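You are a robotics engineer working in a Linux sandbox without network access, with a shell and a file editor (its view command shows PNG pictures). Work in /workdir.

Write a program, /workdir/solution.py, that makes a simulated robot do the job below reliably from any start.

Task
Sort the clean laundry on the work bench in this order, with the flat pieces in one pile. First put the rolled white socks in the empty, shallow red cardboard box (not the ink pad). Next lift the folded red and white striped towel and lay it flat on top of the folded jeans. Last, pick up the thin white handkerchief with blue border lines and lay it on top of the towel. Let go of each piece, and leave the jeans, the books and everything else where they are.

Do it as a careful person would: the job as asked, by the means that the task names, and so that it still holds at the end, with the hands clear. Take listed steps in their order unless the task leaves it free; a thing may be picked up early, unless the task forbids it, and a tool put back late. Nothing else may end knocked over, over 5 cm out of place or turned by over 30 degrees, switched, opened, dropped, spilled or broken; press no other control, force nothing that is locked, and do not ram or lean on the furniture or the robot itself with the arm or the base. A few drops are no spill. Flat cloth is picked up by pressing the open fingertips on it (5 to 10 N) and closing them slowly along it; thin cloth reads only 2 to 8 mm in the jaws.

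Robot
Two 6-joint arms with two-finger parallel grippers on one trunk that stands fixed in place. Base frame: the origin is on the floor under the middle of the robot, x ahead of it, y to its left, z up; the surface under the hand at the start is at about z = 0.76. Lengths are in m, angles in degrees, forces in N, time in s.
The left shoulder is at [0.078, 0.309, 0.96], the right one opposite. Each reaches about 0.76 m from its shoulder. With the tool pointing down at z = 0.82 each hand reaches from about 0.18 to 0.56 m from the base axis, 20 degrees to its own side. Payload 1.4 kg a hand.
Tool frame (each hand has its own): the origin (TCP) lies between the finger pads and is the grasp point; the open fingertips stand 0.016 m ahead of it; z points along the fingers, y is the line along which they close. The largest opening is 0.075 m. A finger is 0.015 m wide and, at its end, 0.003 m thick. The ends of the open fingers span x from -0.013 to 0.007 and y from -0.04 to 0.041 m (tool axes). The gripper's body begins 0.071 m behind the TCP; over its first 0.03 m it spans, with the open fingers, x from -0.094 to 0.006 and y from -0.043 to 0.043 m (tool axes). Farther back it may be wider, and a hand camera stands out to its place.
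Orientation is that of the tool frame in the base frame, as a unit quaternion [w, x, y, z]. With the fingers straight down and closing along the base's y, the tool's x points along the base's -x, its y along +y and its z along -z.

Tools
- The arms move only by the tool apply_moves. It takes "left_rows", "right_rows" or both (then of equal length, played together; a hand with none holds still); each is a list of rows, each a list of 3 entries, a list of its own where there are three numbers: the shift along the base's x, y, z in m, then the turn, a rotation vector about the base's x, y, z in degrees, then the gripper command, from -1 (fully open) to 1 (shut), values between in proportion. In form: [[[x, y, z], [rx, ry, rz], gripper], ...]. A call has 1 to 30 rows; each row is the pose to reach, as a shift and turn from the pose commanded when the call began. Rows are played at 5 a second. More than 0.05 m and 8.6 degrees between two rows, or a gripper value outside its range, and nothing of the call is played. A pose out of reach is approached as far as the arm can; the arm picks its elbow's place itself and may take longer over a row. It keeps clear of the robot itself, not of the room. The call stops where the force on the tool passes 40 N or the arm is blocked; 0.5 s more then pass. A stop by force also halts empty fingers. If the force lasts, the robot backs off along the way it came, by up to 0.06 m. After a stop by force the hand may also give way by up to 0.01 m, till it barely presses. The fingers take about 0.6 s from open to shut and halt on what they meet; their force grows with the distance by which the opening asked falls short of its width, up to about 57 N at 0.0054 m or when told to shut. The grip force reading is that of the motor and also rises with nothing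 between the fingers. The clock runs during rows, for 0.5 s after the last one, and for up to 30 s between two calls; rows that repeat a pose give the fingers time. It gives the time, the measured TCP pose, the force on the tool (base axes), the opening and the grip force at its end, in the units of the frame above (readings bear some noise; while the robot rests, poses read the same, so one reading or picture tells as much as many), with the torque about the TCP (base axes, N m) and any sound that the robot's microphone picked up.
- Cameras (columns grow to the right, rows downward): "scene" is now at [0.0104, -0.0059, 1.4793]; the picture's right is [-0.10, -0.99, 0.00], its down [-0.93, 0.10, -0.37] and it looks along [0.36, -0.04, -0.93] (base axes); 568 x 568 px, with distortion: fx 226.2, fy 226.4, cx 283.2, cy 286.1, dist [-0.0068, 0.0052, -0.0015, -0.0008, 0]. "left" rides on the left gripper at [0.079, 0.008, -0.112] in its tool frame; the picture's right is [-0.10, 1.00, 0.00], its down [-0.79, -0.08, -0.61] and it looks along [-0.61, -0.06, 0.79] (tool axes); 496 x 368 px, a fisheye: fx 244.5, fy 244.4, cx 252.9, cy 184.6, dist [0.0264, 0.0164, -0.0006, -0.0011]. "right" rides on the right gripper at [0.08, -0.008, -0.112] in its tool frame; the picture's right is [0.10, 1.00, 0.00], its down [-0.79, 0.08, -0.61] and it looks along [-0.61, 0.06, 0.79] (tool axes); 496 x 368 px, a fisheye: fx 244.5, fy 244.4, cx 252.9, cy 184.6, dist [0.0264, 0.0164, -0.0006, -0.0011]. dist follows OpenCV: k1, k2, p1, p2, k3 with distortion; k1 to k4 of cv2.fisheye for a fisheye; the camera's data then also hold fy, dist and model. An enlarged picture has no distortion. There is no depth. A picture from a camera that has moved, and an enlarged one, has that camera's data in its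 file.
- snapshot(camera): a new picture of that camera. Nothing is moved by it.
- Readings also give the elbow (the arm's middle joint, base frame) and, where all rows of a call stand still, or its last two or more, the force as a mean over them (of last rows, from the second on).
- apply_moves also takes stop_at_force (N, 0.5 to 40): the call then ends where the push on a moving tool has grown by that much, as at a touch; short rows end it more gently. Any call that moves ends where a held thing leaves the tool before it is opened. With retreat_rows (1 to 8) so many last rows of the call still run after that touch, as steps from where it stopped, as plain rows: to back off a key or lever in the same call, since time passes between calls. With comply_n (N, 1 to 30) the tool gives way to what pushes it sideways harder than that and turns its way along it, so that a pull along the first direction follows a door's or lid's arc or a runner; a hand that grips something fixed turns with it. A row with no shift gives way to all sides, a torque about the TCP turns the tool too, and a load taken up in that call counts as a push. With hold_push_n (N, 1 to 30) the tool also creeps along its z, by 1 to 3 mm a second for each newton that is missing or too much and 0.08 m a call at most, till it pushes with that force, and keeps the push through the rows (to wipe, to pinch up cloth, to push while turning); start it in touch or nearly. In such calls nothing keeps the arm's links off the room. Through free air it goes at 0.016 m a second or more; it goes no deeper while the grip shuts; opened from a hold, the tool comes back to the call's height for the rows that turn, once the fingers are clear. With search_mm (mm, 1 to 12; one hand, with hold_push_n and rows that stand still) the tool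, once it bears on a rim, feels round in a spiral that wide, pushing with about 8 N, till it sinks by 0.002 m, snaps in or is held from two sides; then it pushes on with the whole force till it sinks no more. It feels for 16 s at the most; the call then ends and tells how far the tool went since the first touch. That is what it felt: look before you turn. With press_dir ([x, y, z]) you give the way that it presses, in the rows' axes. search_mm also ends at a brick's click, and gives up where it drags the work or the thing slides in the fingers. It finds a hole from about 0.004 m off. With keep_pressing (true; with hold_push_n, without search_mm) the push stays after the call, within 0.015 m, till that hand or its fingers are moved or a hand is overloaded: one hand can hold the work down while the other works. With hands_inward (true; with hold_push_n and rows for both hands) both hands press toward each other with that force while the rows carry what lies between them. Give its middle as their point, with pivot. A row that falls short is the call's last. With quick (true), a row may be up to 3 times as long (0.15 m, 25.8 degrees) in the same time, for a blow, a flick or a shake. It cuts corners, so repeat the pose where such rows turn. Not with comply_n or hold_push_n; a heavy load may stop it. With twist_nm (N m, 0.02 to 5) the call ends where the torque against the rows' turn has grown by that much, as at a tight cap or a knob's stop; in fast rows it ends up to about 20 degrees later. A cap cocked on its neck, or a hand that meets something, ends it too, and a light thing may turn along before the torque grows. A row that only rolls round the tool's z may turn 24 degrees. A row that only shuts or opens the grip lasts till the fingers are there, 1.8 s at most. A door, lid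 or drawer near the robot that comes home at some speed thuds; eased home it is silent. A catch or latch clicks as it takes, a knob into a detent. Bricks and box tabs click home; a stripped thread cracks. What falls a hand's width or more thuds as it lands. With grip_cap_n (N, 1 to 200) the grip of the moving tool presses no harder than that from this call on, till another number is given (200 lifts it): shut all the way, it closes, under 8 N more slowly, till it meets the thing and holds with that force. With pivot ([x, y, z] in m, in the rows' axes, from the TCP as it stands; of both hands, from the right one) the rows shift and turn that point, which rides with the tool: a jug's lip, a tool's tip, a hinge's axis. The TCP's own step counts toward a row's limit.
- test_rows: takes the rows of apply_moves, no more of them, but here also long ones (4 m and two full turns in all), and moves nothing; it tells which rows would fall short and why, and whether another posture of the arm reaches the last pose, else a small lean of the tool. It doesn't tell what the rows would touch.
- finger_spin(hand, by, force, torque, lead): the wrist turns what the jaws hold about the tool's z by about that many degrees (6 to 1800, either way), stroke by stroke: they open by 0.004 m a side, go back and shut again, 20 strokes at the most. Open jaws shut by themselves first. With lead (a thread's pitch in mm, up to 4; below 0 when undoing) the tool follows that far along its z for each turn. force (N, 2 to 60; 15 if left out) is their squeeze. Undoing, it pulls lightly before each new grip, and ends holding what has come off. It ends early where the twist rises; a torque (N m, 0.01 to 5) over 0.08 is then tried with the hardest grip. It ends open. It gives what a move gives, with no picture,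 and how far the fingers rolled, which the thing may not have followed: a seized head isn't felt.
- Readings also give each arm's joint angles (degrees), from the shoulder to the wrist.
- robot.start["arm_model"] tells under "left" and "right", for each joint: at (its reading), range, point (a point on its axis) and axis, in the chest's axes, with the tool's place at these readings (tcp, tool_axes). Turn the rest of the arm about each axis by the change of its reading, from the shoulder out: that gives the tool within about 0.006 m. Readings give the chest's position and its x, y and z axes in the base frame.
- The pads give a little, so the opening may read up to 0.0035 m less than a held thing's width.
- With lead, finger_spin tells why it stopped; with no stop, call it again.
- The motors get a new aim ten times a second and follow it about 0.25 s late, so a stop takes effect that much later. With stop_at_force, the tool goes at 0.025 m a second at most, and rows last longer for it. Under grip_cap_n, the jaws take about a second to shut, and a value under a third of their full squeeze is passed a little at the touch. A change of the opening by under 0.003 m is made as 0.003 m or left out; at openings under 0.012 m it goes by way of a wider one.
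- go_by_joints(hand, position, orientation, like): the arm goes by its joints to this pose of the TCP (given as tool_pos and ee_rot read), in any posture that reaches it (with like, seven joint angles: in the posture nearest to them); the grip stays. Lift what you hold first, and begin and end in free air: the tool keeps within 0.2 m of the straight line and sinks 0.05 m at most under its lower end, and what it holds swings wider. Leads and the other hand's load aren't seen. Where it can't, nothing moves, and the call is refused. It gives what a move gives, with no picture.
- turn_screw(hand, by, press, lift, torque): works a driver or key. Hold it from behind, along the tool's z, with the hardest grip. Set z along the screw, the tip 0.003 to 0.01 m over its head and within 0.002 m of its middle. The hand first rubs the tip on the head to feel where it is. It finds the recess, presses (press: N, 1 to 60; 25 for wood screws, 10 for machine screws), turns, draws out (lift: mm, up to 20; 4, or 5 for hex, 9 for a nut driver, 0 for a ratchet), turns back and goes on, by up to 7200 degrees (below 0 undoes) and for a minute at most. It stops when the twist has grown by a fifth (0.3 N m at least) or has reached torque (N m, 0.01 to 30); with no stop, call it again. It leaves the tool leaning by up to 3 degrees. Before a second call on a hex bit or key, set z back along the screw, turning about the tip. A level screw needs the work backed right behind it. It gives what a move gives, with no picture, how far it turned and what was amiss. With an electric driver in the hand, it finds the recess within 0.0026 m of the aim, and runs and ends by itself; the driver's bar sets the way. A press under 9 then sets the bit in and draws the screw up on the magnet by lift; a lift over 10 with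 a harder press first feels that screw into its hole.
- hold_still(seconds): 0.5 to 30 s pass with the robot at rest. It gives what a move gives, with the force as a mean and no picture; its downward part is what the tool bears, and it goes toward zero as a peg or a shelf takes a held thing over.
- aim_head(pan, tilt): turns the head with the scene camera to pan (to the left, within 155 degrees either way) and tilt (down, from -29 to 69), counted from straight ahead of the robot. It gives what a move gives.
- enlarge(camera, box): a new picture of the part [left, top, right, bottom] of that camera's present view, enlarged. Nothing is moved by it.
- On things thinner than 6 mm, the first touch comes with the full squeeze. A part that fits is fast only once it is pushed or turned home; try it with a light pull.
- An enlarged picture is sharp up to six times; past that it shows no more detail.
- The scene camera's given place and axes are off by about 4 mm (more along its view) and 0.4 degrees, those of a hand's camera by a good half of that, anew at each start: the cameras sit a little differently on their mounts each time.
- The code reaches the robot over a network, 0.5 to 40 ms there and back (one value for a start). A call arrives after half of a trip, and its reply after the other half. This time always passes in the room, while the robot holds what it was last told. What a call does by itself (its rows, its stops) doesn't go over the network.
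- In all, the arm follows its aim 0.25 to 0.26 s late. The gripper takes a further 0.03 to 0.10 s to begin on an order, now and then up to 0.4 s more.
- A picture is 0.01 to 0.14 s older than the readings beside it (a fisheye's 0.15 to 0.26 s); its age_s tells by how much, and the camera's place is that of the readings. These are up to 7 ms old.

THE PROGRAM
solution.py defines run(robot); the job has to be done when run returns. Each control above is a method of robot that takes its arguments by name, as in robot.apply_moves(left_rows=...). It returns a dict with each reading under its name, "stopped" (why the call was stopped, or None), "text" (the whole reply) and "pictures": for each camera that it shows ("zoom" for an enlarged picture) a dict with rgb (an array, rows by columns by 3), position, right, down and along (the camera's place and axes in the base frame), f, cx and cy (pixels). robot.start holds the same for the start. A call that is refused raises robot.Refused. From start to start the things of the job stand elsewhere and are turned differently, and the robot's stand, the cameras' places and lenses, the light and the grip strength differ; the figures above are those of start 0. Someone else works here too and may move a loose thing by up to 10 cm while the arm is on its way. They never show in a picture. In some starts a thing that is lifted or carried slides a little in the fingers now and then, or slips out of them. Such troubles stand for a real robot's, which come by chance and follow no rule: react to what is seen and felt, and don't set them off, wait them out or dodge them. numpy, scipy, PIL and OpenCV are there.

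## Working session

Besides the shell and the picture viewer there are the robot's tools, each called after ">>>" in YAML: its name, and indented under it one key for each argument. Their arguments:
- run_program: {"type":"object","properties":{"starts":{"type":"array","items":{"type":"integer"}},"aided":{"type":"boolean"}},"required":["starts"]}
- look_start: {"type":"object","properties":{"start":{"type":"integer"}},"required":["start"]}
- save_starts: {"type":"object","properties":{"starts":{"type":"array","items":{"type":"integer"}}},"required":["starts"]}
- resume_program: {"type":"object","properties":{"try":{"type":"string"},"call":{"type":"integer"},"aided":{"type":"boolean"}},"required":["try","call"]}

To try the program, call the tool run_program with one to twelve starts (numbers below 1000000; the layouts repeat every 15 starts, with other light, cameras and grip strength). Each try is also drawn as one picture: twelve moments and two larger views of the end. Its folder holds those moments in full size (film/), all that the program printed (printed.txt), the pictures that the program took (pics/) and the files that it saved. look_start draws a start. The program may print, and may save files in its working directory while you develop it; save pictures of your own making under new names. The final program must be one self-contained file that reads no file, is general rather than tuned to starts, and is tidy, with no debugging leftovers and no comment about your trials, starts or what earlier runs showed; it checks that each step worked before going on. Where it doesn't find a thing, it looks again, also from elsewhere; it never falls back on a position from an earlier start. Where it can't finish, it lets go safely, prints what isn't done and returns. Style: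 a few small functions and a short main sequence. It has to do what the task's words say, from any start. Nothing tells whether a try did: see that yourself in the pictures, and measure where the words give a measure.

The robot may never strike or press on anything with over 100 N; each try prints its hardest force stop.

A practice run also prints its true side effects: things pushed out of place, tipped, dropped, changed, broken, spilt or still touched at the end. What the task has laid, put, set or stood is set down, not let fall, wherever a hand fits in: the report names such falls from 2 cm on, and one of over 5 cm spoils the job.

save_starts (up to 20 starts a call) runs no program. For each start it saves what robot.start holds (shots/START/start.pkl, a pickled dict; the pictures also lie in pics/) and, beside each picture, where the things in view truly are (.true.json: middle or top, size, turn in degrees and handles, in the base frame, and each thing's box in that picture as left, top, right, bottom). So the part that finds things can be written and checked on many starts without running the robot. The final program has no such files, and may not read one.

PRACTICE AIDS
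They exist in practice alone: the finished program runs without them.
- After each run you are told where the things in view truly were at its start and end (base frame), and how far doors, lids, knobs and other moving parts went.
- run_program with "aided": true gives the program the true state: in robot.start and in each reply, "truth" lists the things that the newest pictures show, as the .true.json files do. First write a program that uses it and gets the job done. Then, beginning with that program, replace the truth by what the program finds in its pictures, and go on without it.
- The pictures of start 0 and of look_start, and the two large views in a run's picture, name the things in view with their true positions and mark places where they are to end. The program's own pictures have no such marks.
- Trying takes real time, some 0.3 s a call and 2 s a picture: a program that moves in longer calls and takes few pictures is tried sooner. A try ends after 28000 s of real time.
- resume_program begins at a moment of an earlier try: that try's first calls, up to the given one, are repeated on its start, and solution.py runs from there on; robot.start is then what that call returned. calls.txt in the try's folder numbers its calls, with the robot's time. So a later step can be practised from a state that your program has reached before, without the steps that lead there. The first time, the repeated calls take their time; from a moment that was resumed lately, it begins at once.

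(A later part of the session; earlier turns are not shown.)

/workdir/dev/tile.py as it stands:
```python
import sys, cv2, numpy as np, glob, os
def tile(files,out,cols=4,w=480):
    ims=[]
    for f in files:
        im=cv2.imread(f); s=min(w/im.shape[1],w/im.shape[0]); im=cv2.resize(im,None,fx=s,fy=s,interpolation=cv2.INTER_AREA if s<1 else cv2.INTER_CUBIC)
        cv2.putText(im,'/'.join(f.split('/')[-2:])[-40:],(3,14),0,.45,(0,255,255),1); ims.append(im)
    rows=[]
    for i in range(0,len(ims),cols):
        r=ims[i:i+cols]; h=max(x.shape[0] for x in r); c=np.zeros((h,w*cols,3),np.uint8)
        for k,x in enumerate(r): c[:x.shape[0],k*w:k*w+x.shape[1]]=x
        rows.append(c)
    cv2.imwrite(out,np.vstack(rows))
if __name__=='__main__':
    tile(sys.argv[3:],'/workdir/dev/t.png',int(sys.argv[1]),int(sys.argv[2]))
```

>>> run_program:
  starts: [15,17,18,24]
  aided: true

```text
start 15: the program ran to its end; ended at 101 s after 77 calls; force stops 0; side effects: none; picture: runs/008_start15/film.png
truly, at the start (base frame, m): rolled socks middle [0.379, 0.4, 0.79], turned -140.0 degrees; red box top [0.373, 0.214, 0.764], turned -162.0 degrees; folded tea towel middle [0.416, -0.457, 0.858], turned -90.0 degrees; folded jeans middle [0.444, -0.179, 0.776], turned 95.0 degrees; handkerchief middle [0.607, 0.167, 0.779], its own corners [[0.481, 0.291, 0.779], [0.485, 0.042, 0.78], [0.733, 0.049, 0.779], [0.73, 0.29, 0.781]], 100% lying open; red card box middle [0.373, 0.214, 0.773], turned -162.0 degrees; book middle [0.426, -0.448, 0.835], turned -90.0 degrees; book middle [0.426, -0.448, 0.805], turned -90.0 degrees; book middle [0.426, -0.448, 0.775], turned -90.0 degrees; iron middle [0.68, 0.408, 0.921], turned -98.0 degrees; iron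 heat dial middle [0.68, 0.404, 0.909], turned to 0.0 degrees (shut 0.0, open 270.0); table ironing board middle [0.606, 0.268, 0.769], turned -90.0 degrees
truly, at the end (base frame, m): rolled socks middle [0.368, 0.216, 0.795], turned 114.0 degrees; red box top [0.373, 0.214, 0.764], turned -162.0 degrees; folded tea towel middle [0.455, -0.182, 0.8], turned -89.0 degrees; folded jeans middle [0.444, -0.179, 0.776], turned 95.0 degrees; handkerchief middle [0.587, -0.003, 0.788], its own corners [[0.556, -0.022, 0.761], [0.5, 0.001, 0.761], [0.629, -0.071, 0.763], [0.611, -0.025, 0.762]], 23% lying open; book middle [0.426, -0.448, 0.835], turned -90.0 degrees; book middle [0.426, -0.448, 0.805], turned -90.0 degrees; recipe card middle [0.282, -0.669, 0.761], turned -90.0 degrees; book middle [0.426, -0.448, 0.775], turned -90.0 degrees; recipe card middle [0.387, -0.669, 0.761], turned -90.0 degrees; cassette middle [0.522, -0.598, 0.764], turned -100.0 degrees; red card box middle [0.373, 0.214, 0.773], turned -162.0 degrees; right bench drawer middle [0.415, -0.434, 0.645], slid to 0.0 (shut 0.0, open 0.32)
truly, parts that move: iron heat dial turns from 0 (shut) to 270 (open) degrees: 0 at the start, 0 to 0 on the way, 0 at the end; right bench drawer slides from 0 (shut) to 320 (open) mm: 0 at the start, 0 to 0 on the way, 0 at the end; left bench drawer slides from 0 (shut) to 320 (open) mm: 0 at the start, 0 to 0 on the way, 0 at the end; disc player play key slides from 0 (shut) to 2 (open) mm: -0 at the start, -0 to -0 on the way, -0 at the end; disc player skip key slides from 0 (shut) to 2 (open) mm: -0 at the start, -0 to -0 on the way, -0 at the end; disc player open catch slides from 0 (shut) to 6 (open) mm: -0 at the start, -0 to -0 on the way, -0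 at the end
towel-jeans [ 0.011 -0.003  0.024] 0
hankie-towel [ 0.132  0.179 -0.012] 0.23

start 17: the program crashed; ended at 6 s after 5 calls; force stops 0; side effects: none; picture: runs/008_start17/film.png
truly, at the start (base frame, m): rolled socks middle [0.428, 0.284, 0.79], turned -115.0 degrees; red box top [0.414, 0.122, 0.764], turned -7.0 degrees; folded tea towel middle [0.494, -0.467, 0.858], turned -91.0 degrees; folded jeans middle [0.533, -0.17, 0.776], turned -96.0 degrees; handkerchief middle [0.705, 0.15, 0.779], its own corners [[0.583, 0.278, 0.779], [0.58, 0.029, 0.78], [0.828, 0.028, 0.779], [0.832, 0.27, 0.781]], 100% lying open; red card box middle [0.414, 0.122, 0.773], turned -7.0 degrees; book middle [0.505, -0.459, 0.835], turned -91.0 degrees; book middle [0.505, -0.459, 0.805], turned -91.0 degrees; book middle [0.505, -0.459, 0.775], turned -91.0 degrees
truly, at the end (base frame, m): rolled socks middle [0.428, 0.284, 0.79], turned -115.0 degrees; red box top [0.414, 0.122, 0.764], turned -7.0 degrees; folded tea towel middle [0.494, -0.467, 0.858], turned -91.0 degrees; folded jeans middle [0.533, -0.17, 0.776], turned -96.0 degrees; handkerchief middle [0.705, 0.15, 0.779], its own corners [[0.583, 0.278, 0.779], [0.58, 0.029, 0.78], [0.828, 0.028, 0.779], [0.832, 0.27, 0.781]], 100% lying open; book middle [0.505, -0.459, 0.835], turned -91.0 degrees; recipe card middle [0.354, -0.675, 0.761], turned -91.0 degrees; book middle [0.505, -0.459, 0.805], turned -91.0 degrees; book middle [0.505, -0.459, 0.775], turned -91.0 degrees; recipe card middle [0.459, -0.678, 0.761], turned -91.0 degrees
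Traceback (most recent call last):
  File "solution.py", line 262, in run
    try: socks_into_box(left,eyes,eyes.thing('rolled socks'),eyes.thing('red card box',90))
                                                             ~~~~~~~~~~^^^^^^^^^^^^^^^^^^^
  File "solution.py", line 246, in thing
    t=s.r.T[n]; y=t.get('yaw',0)+dy
      ~~~~~^^^
KeyError: 'red card box'

start 18: the program ran to its end; ended at 113 s after 83 calls; force stops 0; side effects: none; picture: runs/008_start18/film.png
truly, at the start (base frame, m): rolled socks middle [0.24, 0.423, 0.79], turned 92.0 degrees; red box top [0.367, 0.279, 0.764], turned 5.0 degrees; folded tea towel middle [0.402, -0.286, 0.858], turned -89.0 degrees; folded jeans middle [0.36, -0.016, 0.776], turned -84.0 degrees; handkerchief middle [0.588, 0.34, 0.779], its own corners [[0.461, 0.462, 0.779], [0.467, 0.214, 0.78], [0.715, 0.223, 0.779], [0.71, 0.464, 0.781]], 100% lying open; red card box middle [0.367, 0.279, 0.773], turned 5.0 degrees; book middle [0.412, -0.277, 0.835], turned -89.0 degrees; book middle [0.412, -0.277, 0.805], turned -89.0 degrees; book middle [0.412, -0.277, 0.775], turned -89.0 degrees; left bench drawer middle [0.391, 0.348, 0.645], slid to 0.0 (shut 0.0, open 0.32); table ironing board middle [0.586, 0.441, 0.769], turned -89.0 degrees; right bench drawer middle [0.401, -0.262, 0.645], slid to 0.0 (shut 0.0, open 0.32)
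truly, at the end (base frame, m): rolled socks middle [0.365, 0.282, 0.794], turned -85.0 degrees; folded tea towel middle [0.385, -0.009, 0.8], turned -85.0 degrees; folded jeans middle [0.36, -0.016, 0.776], turned -84.0 degrees; handkerchief middle [0.379, -0.009, 0.813], its own corners [[0.432, 0.107, 0.794], [0.383, -0.007, 0.808], [0.354, -0.007, 0.809], [0.511, 0.023, 0.792]], 48% lying open; recipe card middle [0.271, -0.499, 0.761], turned -89.0 degrees; recipe card middle [0.376, -0.498, 0.761], turned -89.0 degrees; book middle [0.412, -0.277, 0.835], turned -89.0 degrees; book middle [0.412, -0.277, 0.805], turned -89.0 degrees; red card box middle [0.365, 0.279, 0.773], turned 5.0 degrees; book middle [0.412, -0.277, 0.775], turned -89.0 degrees; cassette middle [0.506, -0.556, 0.764], turned -81.0 degrees; cassette middle [0.509, -0.426, 0.764], turned -99.0 degrees; eject key middle [0.541, -0.779, 0.905], slid to -0.0 (shut 0.0, open 0.008); table ironing board middle [0.586, 0.441, 0.769], turned -89.0 degrees
truly, parts that move: left bench drawer slides from 0 (shut) to 320 (open) mm: 0 at the start, 0 to 0 on the way, 0 at the end; right bench drawer slides from 0 (shut) to 320 (open) mm: 0 at the start, 0 to 0 on the way, 0 at the end; eject key slides from 0 (shut) to 8 (open) mm: -0 at the start, -0 to -0 on the way, -0 at the end; iron heat dial turns from 0 (shut) to 270 (open) degrees: 0 at the start, 0 to 0 on the way, 0 at the end; disc player play key slides from 0 (shut) to 2 (open) mm: -0 at the start, -0 to -0 on the way, -0 at the end; disc player skip key slides from 0 (shut) to 2 (open) mm: -0 at the start, -0 to -0 on the way, -0 at the end
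towel-jeans [0.025 0.007 0.024] 0
hankie-towel [-0.006  0.     0.013] 0.48

start 24: the program crashed; ended at 6 s after 5 calls; force stops 0; side effects: none; picture: runs/008_start24/film.png
truly, at the start (base frame, m): rolled socks middle [0.4, 0.228, 0.79], turned 64.0 degrees; red box top [0.313, 0.054, 0.764], turned 94.0 degrees; folded tea towel middle [0.39, -0.519, 0.858], turned -96.0 degrees; folded jeans middle [0.461, -0.216, 0.776], turned -96.0 degrees; handkerchief middle [0.647, 0.082, 0.779], its own corners [[0.535, 0.218, 0.779], [0.512, -0.03, 0.78], [0.76, -0.049, 0.779], [0.782, 0.191, 0.781]], 100% lying open; red card box middle [0.313, 0.054, 0.773], turned 94.0 degrees; book middle [0.401, -0.511, 0.835], turned -96.0 degrees; book middle [0.401, -0.511, 0.805], turned -96.0 degrees; book middle [0.401, -0.511, 0.775], turned -96.0 degrees; left bench drawer middle [0.453, 0.112, 0.645], slid to 0.0 (shut 0.0, open 0.32)
truly, at the end (base frame, m): rolled socks middle [0.4, 0.228, 0.79], turned 64.0 degrees; red box top [0.313, 0.054, 0.764], turned 94.0 degrees; folded tea towel middle [0.39, -0.519, 0.858], turned -96.0 degrees; folded jeans middle [0.461, -0.216, 0.776], turned -96.0 degrees; handkerchief middle [0.647, 0.082, 0.779], its own corners [[0.535, 0.218, 0.779], [0.512, -0.03, 0.78], [0.76, -0.049, 0.779], [0.782, 0.191, 0.781]], 100% lying open; book middle [0.401, -0.511, 0.835], turned -96.0 degrees; book middle [0.401, -0.511, 0.805], turned -96.0 degrees; book middle [0.401, -0.511, 0.775], turned -96.0 degrees; recipe card middle [0.235, -0.715, 0.761], turned -96.0 degrees; recipe card middle [0.339, -0.726, 0.761], turned -96.0 degrees; cassette middle [0.48, -0.67, 0.764], turned -106.0 degrees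; right bench drawer middle [0.392, -0.495, 0.645], slid to 0.0 (shut 0.0, open 0.32)
truly, parts that move: left bench drawer slides from 0 (shut) to 320 (open) mm: 0 at the start, 0 to 0 on the way, 0 at the end; right bench drawer slides from 0 (shut) to 320 (open) mm: 0 at the start, 0 to 0 on the way, 0 at the end
Traceback (most recent call last):
  File "solution.py", line 262, in run
    try: socks_into_box(left,eyes,eyes.thing('rolled socks'),eyes.thing('red card box',90))
                                                             ~~~~~~~~~~^^^^^^^^^^^^^^^^^^^
  File "solution.py", line 246, in thing
    t=s.r.T[n]; y=t.get('yaw',0)+dy
      ~~~~~^^^
KeyError: 'red card box'
```

```bash
cd /workdir; cut -c1-210 runs/008_start15/log.txt; python3 dev/tile.py 5 380 runs/008_start15/*.png
```

```text
t=1.7 l n=6 d=[-0.06   0.062  0.036] g=-1.0 -> [0.219 0.499 1.015] F[0.2, -1.7, -2.2] w=0.075 q[-50, -3, 0, 99, 74, 87, -15] 
    ! left joints allow a turn about the tool's z of: [100.0, -140.0]
t=4.1 r n=9 d=[-0.082 -0.361  0.033] g=-1.0 -> [ 0.218 -0.499  1.02 ] F[-1.6, 4.5, -3.6] w=0.075 q[-50, -4, 0, 98, 74, 87, -15] 
    ! right joints allow a turn about the tool's z of: [140.0, -100.0]
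      TRUE 01_scene_s0 rolled socks [0.379, 0.4, 0.79] -140.0 0 
      TRUE 01_scene_s0 folded tea towel [0.416, -0.457, 0.858] -90.0 0 
      TRUE 01_scene_s0 folded jeans [0.444, -0.179, 0.776] 95.0 0 
      TRUE 01_scene_s0 handkerchief [0.607, 0.167, 0.779]   1.0
      TRUE 01_scene_s0 red card box [0.373, 0.214, 0.773] -162.0 0 
t=7.3 l n=7 d=[ 0.16  -0.099 -0.095] g=-1.0 -> [0.379 0.403 0.927] F[-1.6, 0.6, 0.3] w=0.075 q[-20, 22, 0, 89, 66, 90, 20] 
    ! left joints allow a turn about the tool's z of: [140.0, -100.0]
t=8.1 l n=1 d=[ 0.    -0.003 -0.007] g=-1.0 -> [0.379 0.401 0.921] F[-6.4, -3.1, -0.3] w=0.075 q[-20, 23, 0, 89, 66, 90, 20] 
    ! left joints allow a turn about the tool's z of: [140.0, -100.0]
t=9.1 l n=2 d=[-0.    -0.001 -0.051] g=-1.0 -> [0.383 0.401 0.872] F[-3.6, -0.7, 1.5] w=0.075 q[-20, 26, 0, 96, 56, 90, 20] 
    ! left joints allow a turn about the tool's z of: [140.0, -100.0]
t=9.8 l n=1 d=[-0.004 -0.001 -0.002] g=-1.0 -> [0.38  0.4   0.869] F[0.6, 0.7, 1.9] w=0.075 q[-20, 26, 0, 96, 56, 89, 20] 
    ! left joints allow a turn about the tool's z of: [140.0, -100.0]
t=10.6 l n=1 d=[-0.001  0.    -0.024] g=-1.0 -> [0.377 0.399 0.846] F[-1.7, 0.6, 0.9] w=0.075 q[-19, 28, 0, 99, 52, 90, 20] 
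    ! left joints allow a turn about the tool's z of: [140.0, -100.0]
t=12.0 l n=4 d=[ 0.002  0.002 -0.056] g=-1.0 -> [0.379 0.399 0.79 ] F[-0.6, -1.0, 2.3] w=0.075 q[-19, 34, 0, 104, 40, 89, 20] 
    ! left joints allow a turn about the tool's z of: [140.0, -100.0]
t=15.3 l n=6 d=[0. 0. 0.] g=1.0 -> [0.379 0.399 0.789] F[1.3, 2.2, 0.7] w=0.0457 q[-19, 34, 0, 105, 39, 89, 20] 
    ! left joints allow a turn about the tool's z of: [140.0, -100.0]
t=16.5 l n=3 d=[0.   0.   0.06] g=1.0 -> [0.374 0.397 0.84 ] F[0.4, 0.7, -2.1] w=0.0449 q[-19, 28, 0, 101, 50, 89, 20] 
    ! left joints allow a turn about the tool's z of: [140.0, -100.0]
t=20.4 l n=17 d=[-0.001 -0.183  0.009] g=1.0 -> [0.375 0.217 0.851] F[4.7, -0.6, -2.4] w=0.0445 q[20, 23, 0, 105, 50, 89, -51] 
    ! left joints allow a turn about the tool's z of: [60.0, -180.0]
t=21.1 l n=1 d=[-0.002 -0.003 -0.002] g=1.0 -> [0.373 0.213 0.85 ] F[4.6, -1.4, -1.2] w=0.0445 q[21, 23, 0, 106, 49, 89, -51] 
    ! left joints allow a turn about the tool's z of: [60.0, -180.0]
      TRUE 05_left_box rolled socks [0.37, 0.214, 0.854] 115.0 22 
t=22.8 l n=5 d=[-0.     0.001 -0.059] g=1.0 -> [0.374 0.212 0.797] F[0.2, 0.2, 2.7] w=0.0445 q[21, 28, 0, 112, 37, 89, -50] 
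    ! left joints allow a turn about the tool's z of: [60.0, -180.0]
t=23.5 l n=1 d=[-0.001  0.002 -0.006] g=1.0 -> [0.372 0.215 0.791] F[-6.5, 1.7, 3.2] w=0.0445 q[21, 30, 0, 112, 37, 90, -50] 
    ! left joints allow a turn about the tool's z of: [60.0, -180.0]
t=25.1 l n=5 d=[0. 0. 0.] g=-0.9 -> [0.372 0.215 0.789] F[0.3, -0.2, 0.7] w=0.0716 q[21, 30, 0, 111, 37, 90, -50] 
    ! left joints allow a turn about the tool's z of: [60.0, -180.0]
t=26.4 l n=4 d=[0.  0.  0.1] g=-0.9 -> [0.37  0.216 0.883] F[-1.2, -0.5, -2.8] w=0.0716 q[21, 21, 0, 102, 58, 90, -50] 
    ! left joints allow a turn about the tool's z of: [60.0, -180.0]
t=27.6 l n=3 d=[0.    0.    0.097] g=-0.9 -> [0.372 0.216 0.979] F[3.2, -1.6, -0.7] w=0.0716 q[21, 18, 0, 83, 79, 90, -50] 
    ! left joints allow a turn about the tool's z of: [60.0, -180.0]
t=31.3 l n=16 d=[-0.152  0.284  0.041] g=-1.0 -> [0.217 0.497 1.024] F[-1.8, -3.3, -1.9] w=0.0746 q[-50, -5, 0, 98, 74, 87, -15] 
    ! left joints allow a turn about the tool's z of: [110.0, -140.0]
      TRUE 07_scene_s1 rolled socks [0.368, 0.216, 0.795] 114.0 19 
t=33.4 r n=7 d=[ 0.142  0.049 -0.02 ] g=-1.0 -> [ 0.361 -0.453  1.   ] F[2.4, -4.2, 2.7] w=0.075 q[-46, -7, 0, 121, 28, 46, 3] 
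    ! right joints allow a turn about the tool's z of: [120.0, -130.0]
t=35.3 r n=7 d=[-0.022 -0.011 -0.098] g=1.0 -> [ 0.338 -0.461  0.902] F[0.1, -1.8, 0.1] w=0.0 q[-60, 23, 0, 126, 19, 15, 10] 
    ! right joints allow a turn about the tool's z of: [110.0, -140.0]
t=36.0 r n=1 d=[ 0.001 -0.003  0.   ] g=1.0 -> [ 0.34  -0.463  0.902] F[0.7, 6.2, 2.5] w=0.0 q[-60, 24, 0, 126, 18, 15, 11] 
    ! right joints allow a turn about the tool's z of: [110.0, -140.0]
t=37.0 r n=2 d=[-0.041 -0.021  0.   ] g=1.0 -> [ 0.301 -0.485  0.903] F[1.4, 6.0, 1.7] w=0.0 q[-68, 31, 0, 114, 53, 15, -20] 
    ! right joints allow a turn about the tool's z of: [150.0, -100.0]
t=38.4 r n=4 d=[-0.002  0.001 -0.041] g=-0.8 -> [ 0.299 -0.484  0.864] F[0.7, 1.3, 1.1] w=0.0672 q[-68, 37, 0, 115, 46, 15, -21] 
    ! right joints allow a turn about the tool's z of: [150.0, -100.0]
t=39.7 r n=4 d=[ 0.04   0.02  -0.002] g=-0.8 -> [ 0.338 -0.466  0.856] F[-0.7, -3.6, -2.0] w=0.0672 q[-61, 33, 0, 126, 12, 15, 9] 
    ! right joints allow a turn about the tool's z of: [110.0, -130.0]
t=40.5 r n=1 d=[0.001 0.002 0.006] g=-0.8 -> [ 0.34  -0.465  0.863] F[-1.2, -3.6, -2.3] w=0.0672 q[-60, 31, 0, 127, 10, 15, 11] 
    ! right joints allow a turn about the tool's z of: [110.0, -140.0]
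   -- in
t=43.5 r n=6 d=[0. 0. 0.] g=1.0 -> [ 0.341 -0.463  0.874] F[-0.5, -1.6, -1.6] w=0.0102 q[-60, 31, 0, 127, 9, 12, 12] 
    ! right joints allow a turn about the tool's z of: [110.0, -140.0]
   -- shut
      TRUE 11_zoom_shut folded tea towel [0.42, -0.456, 0.867] -90.0 7 
t=45.0 r n=4 d=[0.   0.   0.06] g=1.0 -> [ 0.338 -0.462  0.92 ] F[1.0, 4.4, -1.9] w=0.01 q[-60, 21, 0, 125, 23, 15, 11] 
    ! right joints allow a turn about the tool's z of: [110.0, -140.0]
   -- up
      TRUE 12_zoom_up folded tea towel [0.416, -0.456, 0.907] -90.0 12 
   test ['every row is in reach']
   -- plan 0 33 22
t=48.1 r n=12 d=[0.029 0.275 0.   ] g=1.0 -> [ 0.368 -0.19   0.922] F[0.2, -0.2, -2.5] w=0.01 q[0, -8, 0, 168, -47, 65, 78] 
    ! right joints allow a turn about the tool's z of: [30.0, -200.0]
   -- over
      TRUE 13_zoom_over folded tea towel [0.443, -0.188, 0.888] -85.0 22 
t=49.1 r n=2 d=[-0.001  0.004 -0.02 ] g=1.0 -> [ 0.363 -0.186  0.899] F[4.9, -1.9, -4.4] w=0.01 q[3, -10, 0, 162, -25, 69, 76] 
    ! right joints allow a turn about the tool's z of: [40.0, -200.0]
t=49.8 r n=1 d=[ 0.004 -0.    -0.012] g=1.0 -> [ 0.371 -0.186  0.893] F[0.8, -1.3, 3.3] w=0.0099 q[3, -6, 0, 162, -31, 70, 76] 
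    ! right joints allow a turn about the tool's z of: [40.0, -200.0]
   -- low
      TRUE 14_zoom_low folded tea towel [0.44, -0.188, 0.848] -84.0 33 
t=52.6 r n=11 d=[-0.004 -0.    -0.081] g=1.0 -> [ 0.376 -0.181  0.829] F[-2.5, -1.1, 5.4] w=0.0173 q[3, 25, 0, 166, -71, 68, 76] 
    ! right joints allow a turn about the tool's z of: [40.0, -200.0]
   -- down
      TRUE 15_zoom_down folded tea towel [0.455, -0.179, 0.819] -88.0 13 
t=55.0 r n=4 d=[0. 0. 0.] g=0.0 -> [ 0.371 -0.183  0.82 ] F[-0.9, -0.1, 0.7] w=0.0376 q[3, 26, 0, 166, -69, 69, 76] 
    ! right joints allow a turn about the tool's z of: [40.0, -200.0]
t=57.1 r n=7 d=[-0.041 -0.022  0.019] g=0.0 -> [ 0.327 -0.207  0.831] F[0.9, 0.1, -6.2] w=0.0376 q[-2, 8, 0, 174, -54, 66, 72] 
    ! right joints allow a turn about the tool's z of: [10.0, -140.0]
   -- out
      TRUE 16_zoom_out folded tea towel [0.455, -0.182, 0.8] -89.0 0 
t=59.0 r n=6 d=[0.    0.    0.169] g=0.0 -> [ 0.327 -0.206  0.996] F[-0.1, -0.9, -3.3] w=0.0376 q[11, -35, 0, 139, 26, 86, 42] 
    ! right joints allow a turn about the tool's z of: [70.0, -170.0]
t=59.7 l n=1 d=[ 0.003  0.003 -0.004] g=-1.0 -> [0.22 0.5  1.02] F[-1.5, -2.8, -2.1] w=0.0746 q[-50, -4, 0, 98, 74, 87, -15] 
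    ! left joints allow a turn about the tool's z of: [110.0, -140.0]
t=61.6 r n=7 d=[-0.107 -0.293  0.024] g=-1.0 -> [ 0.221 -0.499  1.022] F[-0.8, 3.3, -1.3] w=0.075 q[-51, -4, 0, 98, 74, 85, -16] 
    ! right joints allow a turn about the tool's z of: [140.0, -100.0]
t=65.7 l n=17 d=[ 0.379 -0.4   -0.108] g=-1.0 -> [0.605 0.105 0.92 ] F[-8.9, 4.3, -1.8] w=0.0746 q[21, 54, 0, 42, 50, 101, 19] 
    ! left joints allow a turn about the tool's z of: [140.0, -100.0]
t=66.8 l n=3 d=[-0.004 -0.005 -0.102] g=-1.0 -> [0.598 0.102 0.816] F[-3.2, 0.8, 1.9] w=0.0746 q[21, 65, 0, 42, 47, 100, 19] 
    ! left joints allow a turn about the tool's z of: [140.0, -100.0]
t=67.6 l n=1 d=[ 0.002 -0.003  0.002] g=-1.0 -> [0.601 0.1   0.818] F[-6.2, 2.7, -0.4] w=0.0746 q[21, 65, 0, 41, 47, 100, 19] 
    ! left joints allow a turn about the tool's z of: [140.0, -100.0]
t=68.9 l n=4 d=[ 0.     0.    -0.018] g=-1.0 -> [0.603 0.097 0.805] F[0.9, 0.3, 0.9] w=0.0746 q[21, 66, 0, 43, 44, 100, 20] 
    ! left joints allow a turn about the tool's z of: [140.0, -100.0]
t=70.1 l n=3 d=[ 0.     0.    -0.013] g=-1.0 -> [0.604 0.097 0.792] F[3.2, -1.7, 1.8] w=0.0746 q[22, 67, 0, 45, 41, 100, 20] 
    ! left joints allow a turn about the tool's z of: [140.0, -100.0]
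t=71.2 l n=3 d=[ 0.     0.    -0.013] g=-1.0 -> [0.606 0.096 0.79 ] F[2.7, -0.8, 5.6] w=0.0746 q[22, 67, 0, 45, 40, 100, 20] 
    ! left joints allow a turn about the tool's z of: [140.0, -100.0]
t=80.2 l n=10 d=[0. 0. 0.] g=1.0 -> [0.61  0.095 0.79 ] F[-2.9, 0.4, 3.4] w=0.0058 q[22, 66, 0, 46, 38, 100, 19] 
    ! left joints allow a turn about the tool's z of: [140.0, -100.0]
t=81.9 l n=6 d=[-0.01   0.005  0.083] g=1.0 -> [0.588 0.104 0.84 ] F[-1.5, 0.7, -2.6] w=0.0056 q[22, 60, 0, 45, 49, 100, 20] 
    ! left joints allow a turn about the tool's z of: [140.0, -100.0]
t=84.2 l n=9 d=[-0.02  -0.034  0.171] g=1.0 -> [0.571 0.067 1.026] F[4.2, -2.2, 2.1] w=0.0056 q[27, 49, 0, 28, 64, 107, 22] 
    ! left joints allow a turn about the tool's z of: [20.0, -90.0]
laypath 1
t=86.2 l n=8 d=[ 0.045 -0.099 -0.009] g=1.0 -> [ 0.601 -0.005  1.019] F[6.5, -2.6, 1.5] w=0.0 q[27, 44, 0, 48, 33, 82, -3] 
    ! left joints allow a turn about the tool's z of: [110.0, -120.0] 
    ! stopped in row 7 (left hand): the held thing left the tool; the commanded pose is now the measured one
t=88.0 l n=6 d=[-0.03  -0.066 -0.08 ] g=1.0 -> [ 0.571 -0.066  0.95 ] F[-2.0, 0.9, 0.3] w=0.0 q[33, 51, 0, 47, 32, 77, -10] 
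    ! left joints allow a turn about the tool's z of: [100.0, -130.0]
t=90.1 l n=8 d=[-0.084 -0.076 -0.079] g=1.0 -> [ 0.486 -0.146  0.872] F[-2.2, 3.0, 0.5] w=0.0 q[45, 57, 0, 50, 31, 85, -4] 
    ! left joints allow a turn about the tool's z of: [110.0, -120.0]
t=92.0 l n=7 d=[-0.089 -0.071 -0.038] g=1.0 -> [ 0.397 -0.218  0.834] F[0.3, 1.6, 0.7] w=0.0 q[57, 63, 0, 47, 32, 94, 5] 
    ! left joints allow a turn about the tool's z of: [120.0, -110.0]
   -- laid
      TRUE 19_zoom_laid handkerchief [0.587, -0.003, 0.788]   0.23
t=94.6 l n=5 d=[0. 0. 0.] g=-1.0 -> [ 0.398 -0.218  0.831] F[-0.8, 2.5, 0.8] w=0.075 q[57, 63, 0, 47, 32, 94, 5] 
    ! left joints allow a turn about the tool's z of: [120.0, -110.0]
t=96.2 l n=5 d=[0.  0.  0.1] g=-1.0 -> [ 0.399 -0.217  0.927] F[-2.2, 2.8, 0.6] w=0.075 q[57, 66, 0, 19, 55, 94, 6] 
    ! left hand out of reach, approached as far as the arm can: row 5 (row 5: the arm is stretched; short by 0.01 m and 0.0 degrees) 
    ! left joints allow a turn about the tool's z of: [120.0, -110.0]
t=96.9 l n=2 d=[0.    0.    0.053] g=-1.0 -> [ 0.397 -0.215  0.922] F[-2.6, 4.6, -0.1] w=0.075 q[57, 68, 0, 16, 57, 94, 5] 
    ! left hand out of reach, approached as far as the arm can: row 1 (row 1: the arm is stretched; short by 0.024 m and 0.0 degrees) 
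    ! left joints allow a turn about the tool's z of: [120.0, -110.0]
t=101.0 l n=17 d=[-0.177  0.715  0.098] g=-1.0 -> [0.217 0.496 1.016] F[-1.5, -4.4, -4.1] w=0.075 q[-51, -5, 0, 100, 73, 86, -15] 
    ! left joints allow a turn about the tool's z of: [100.0, -140.0]
```

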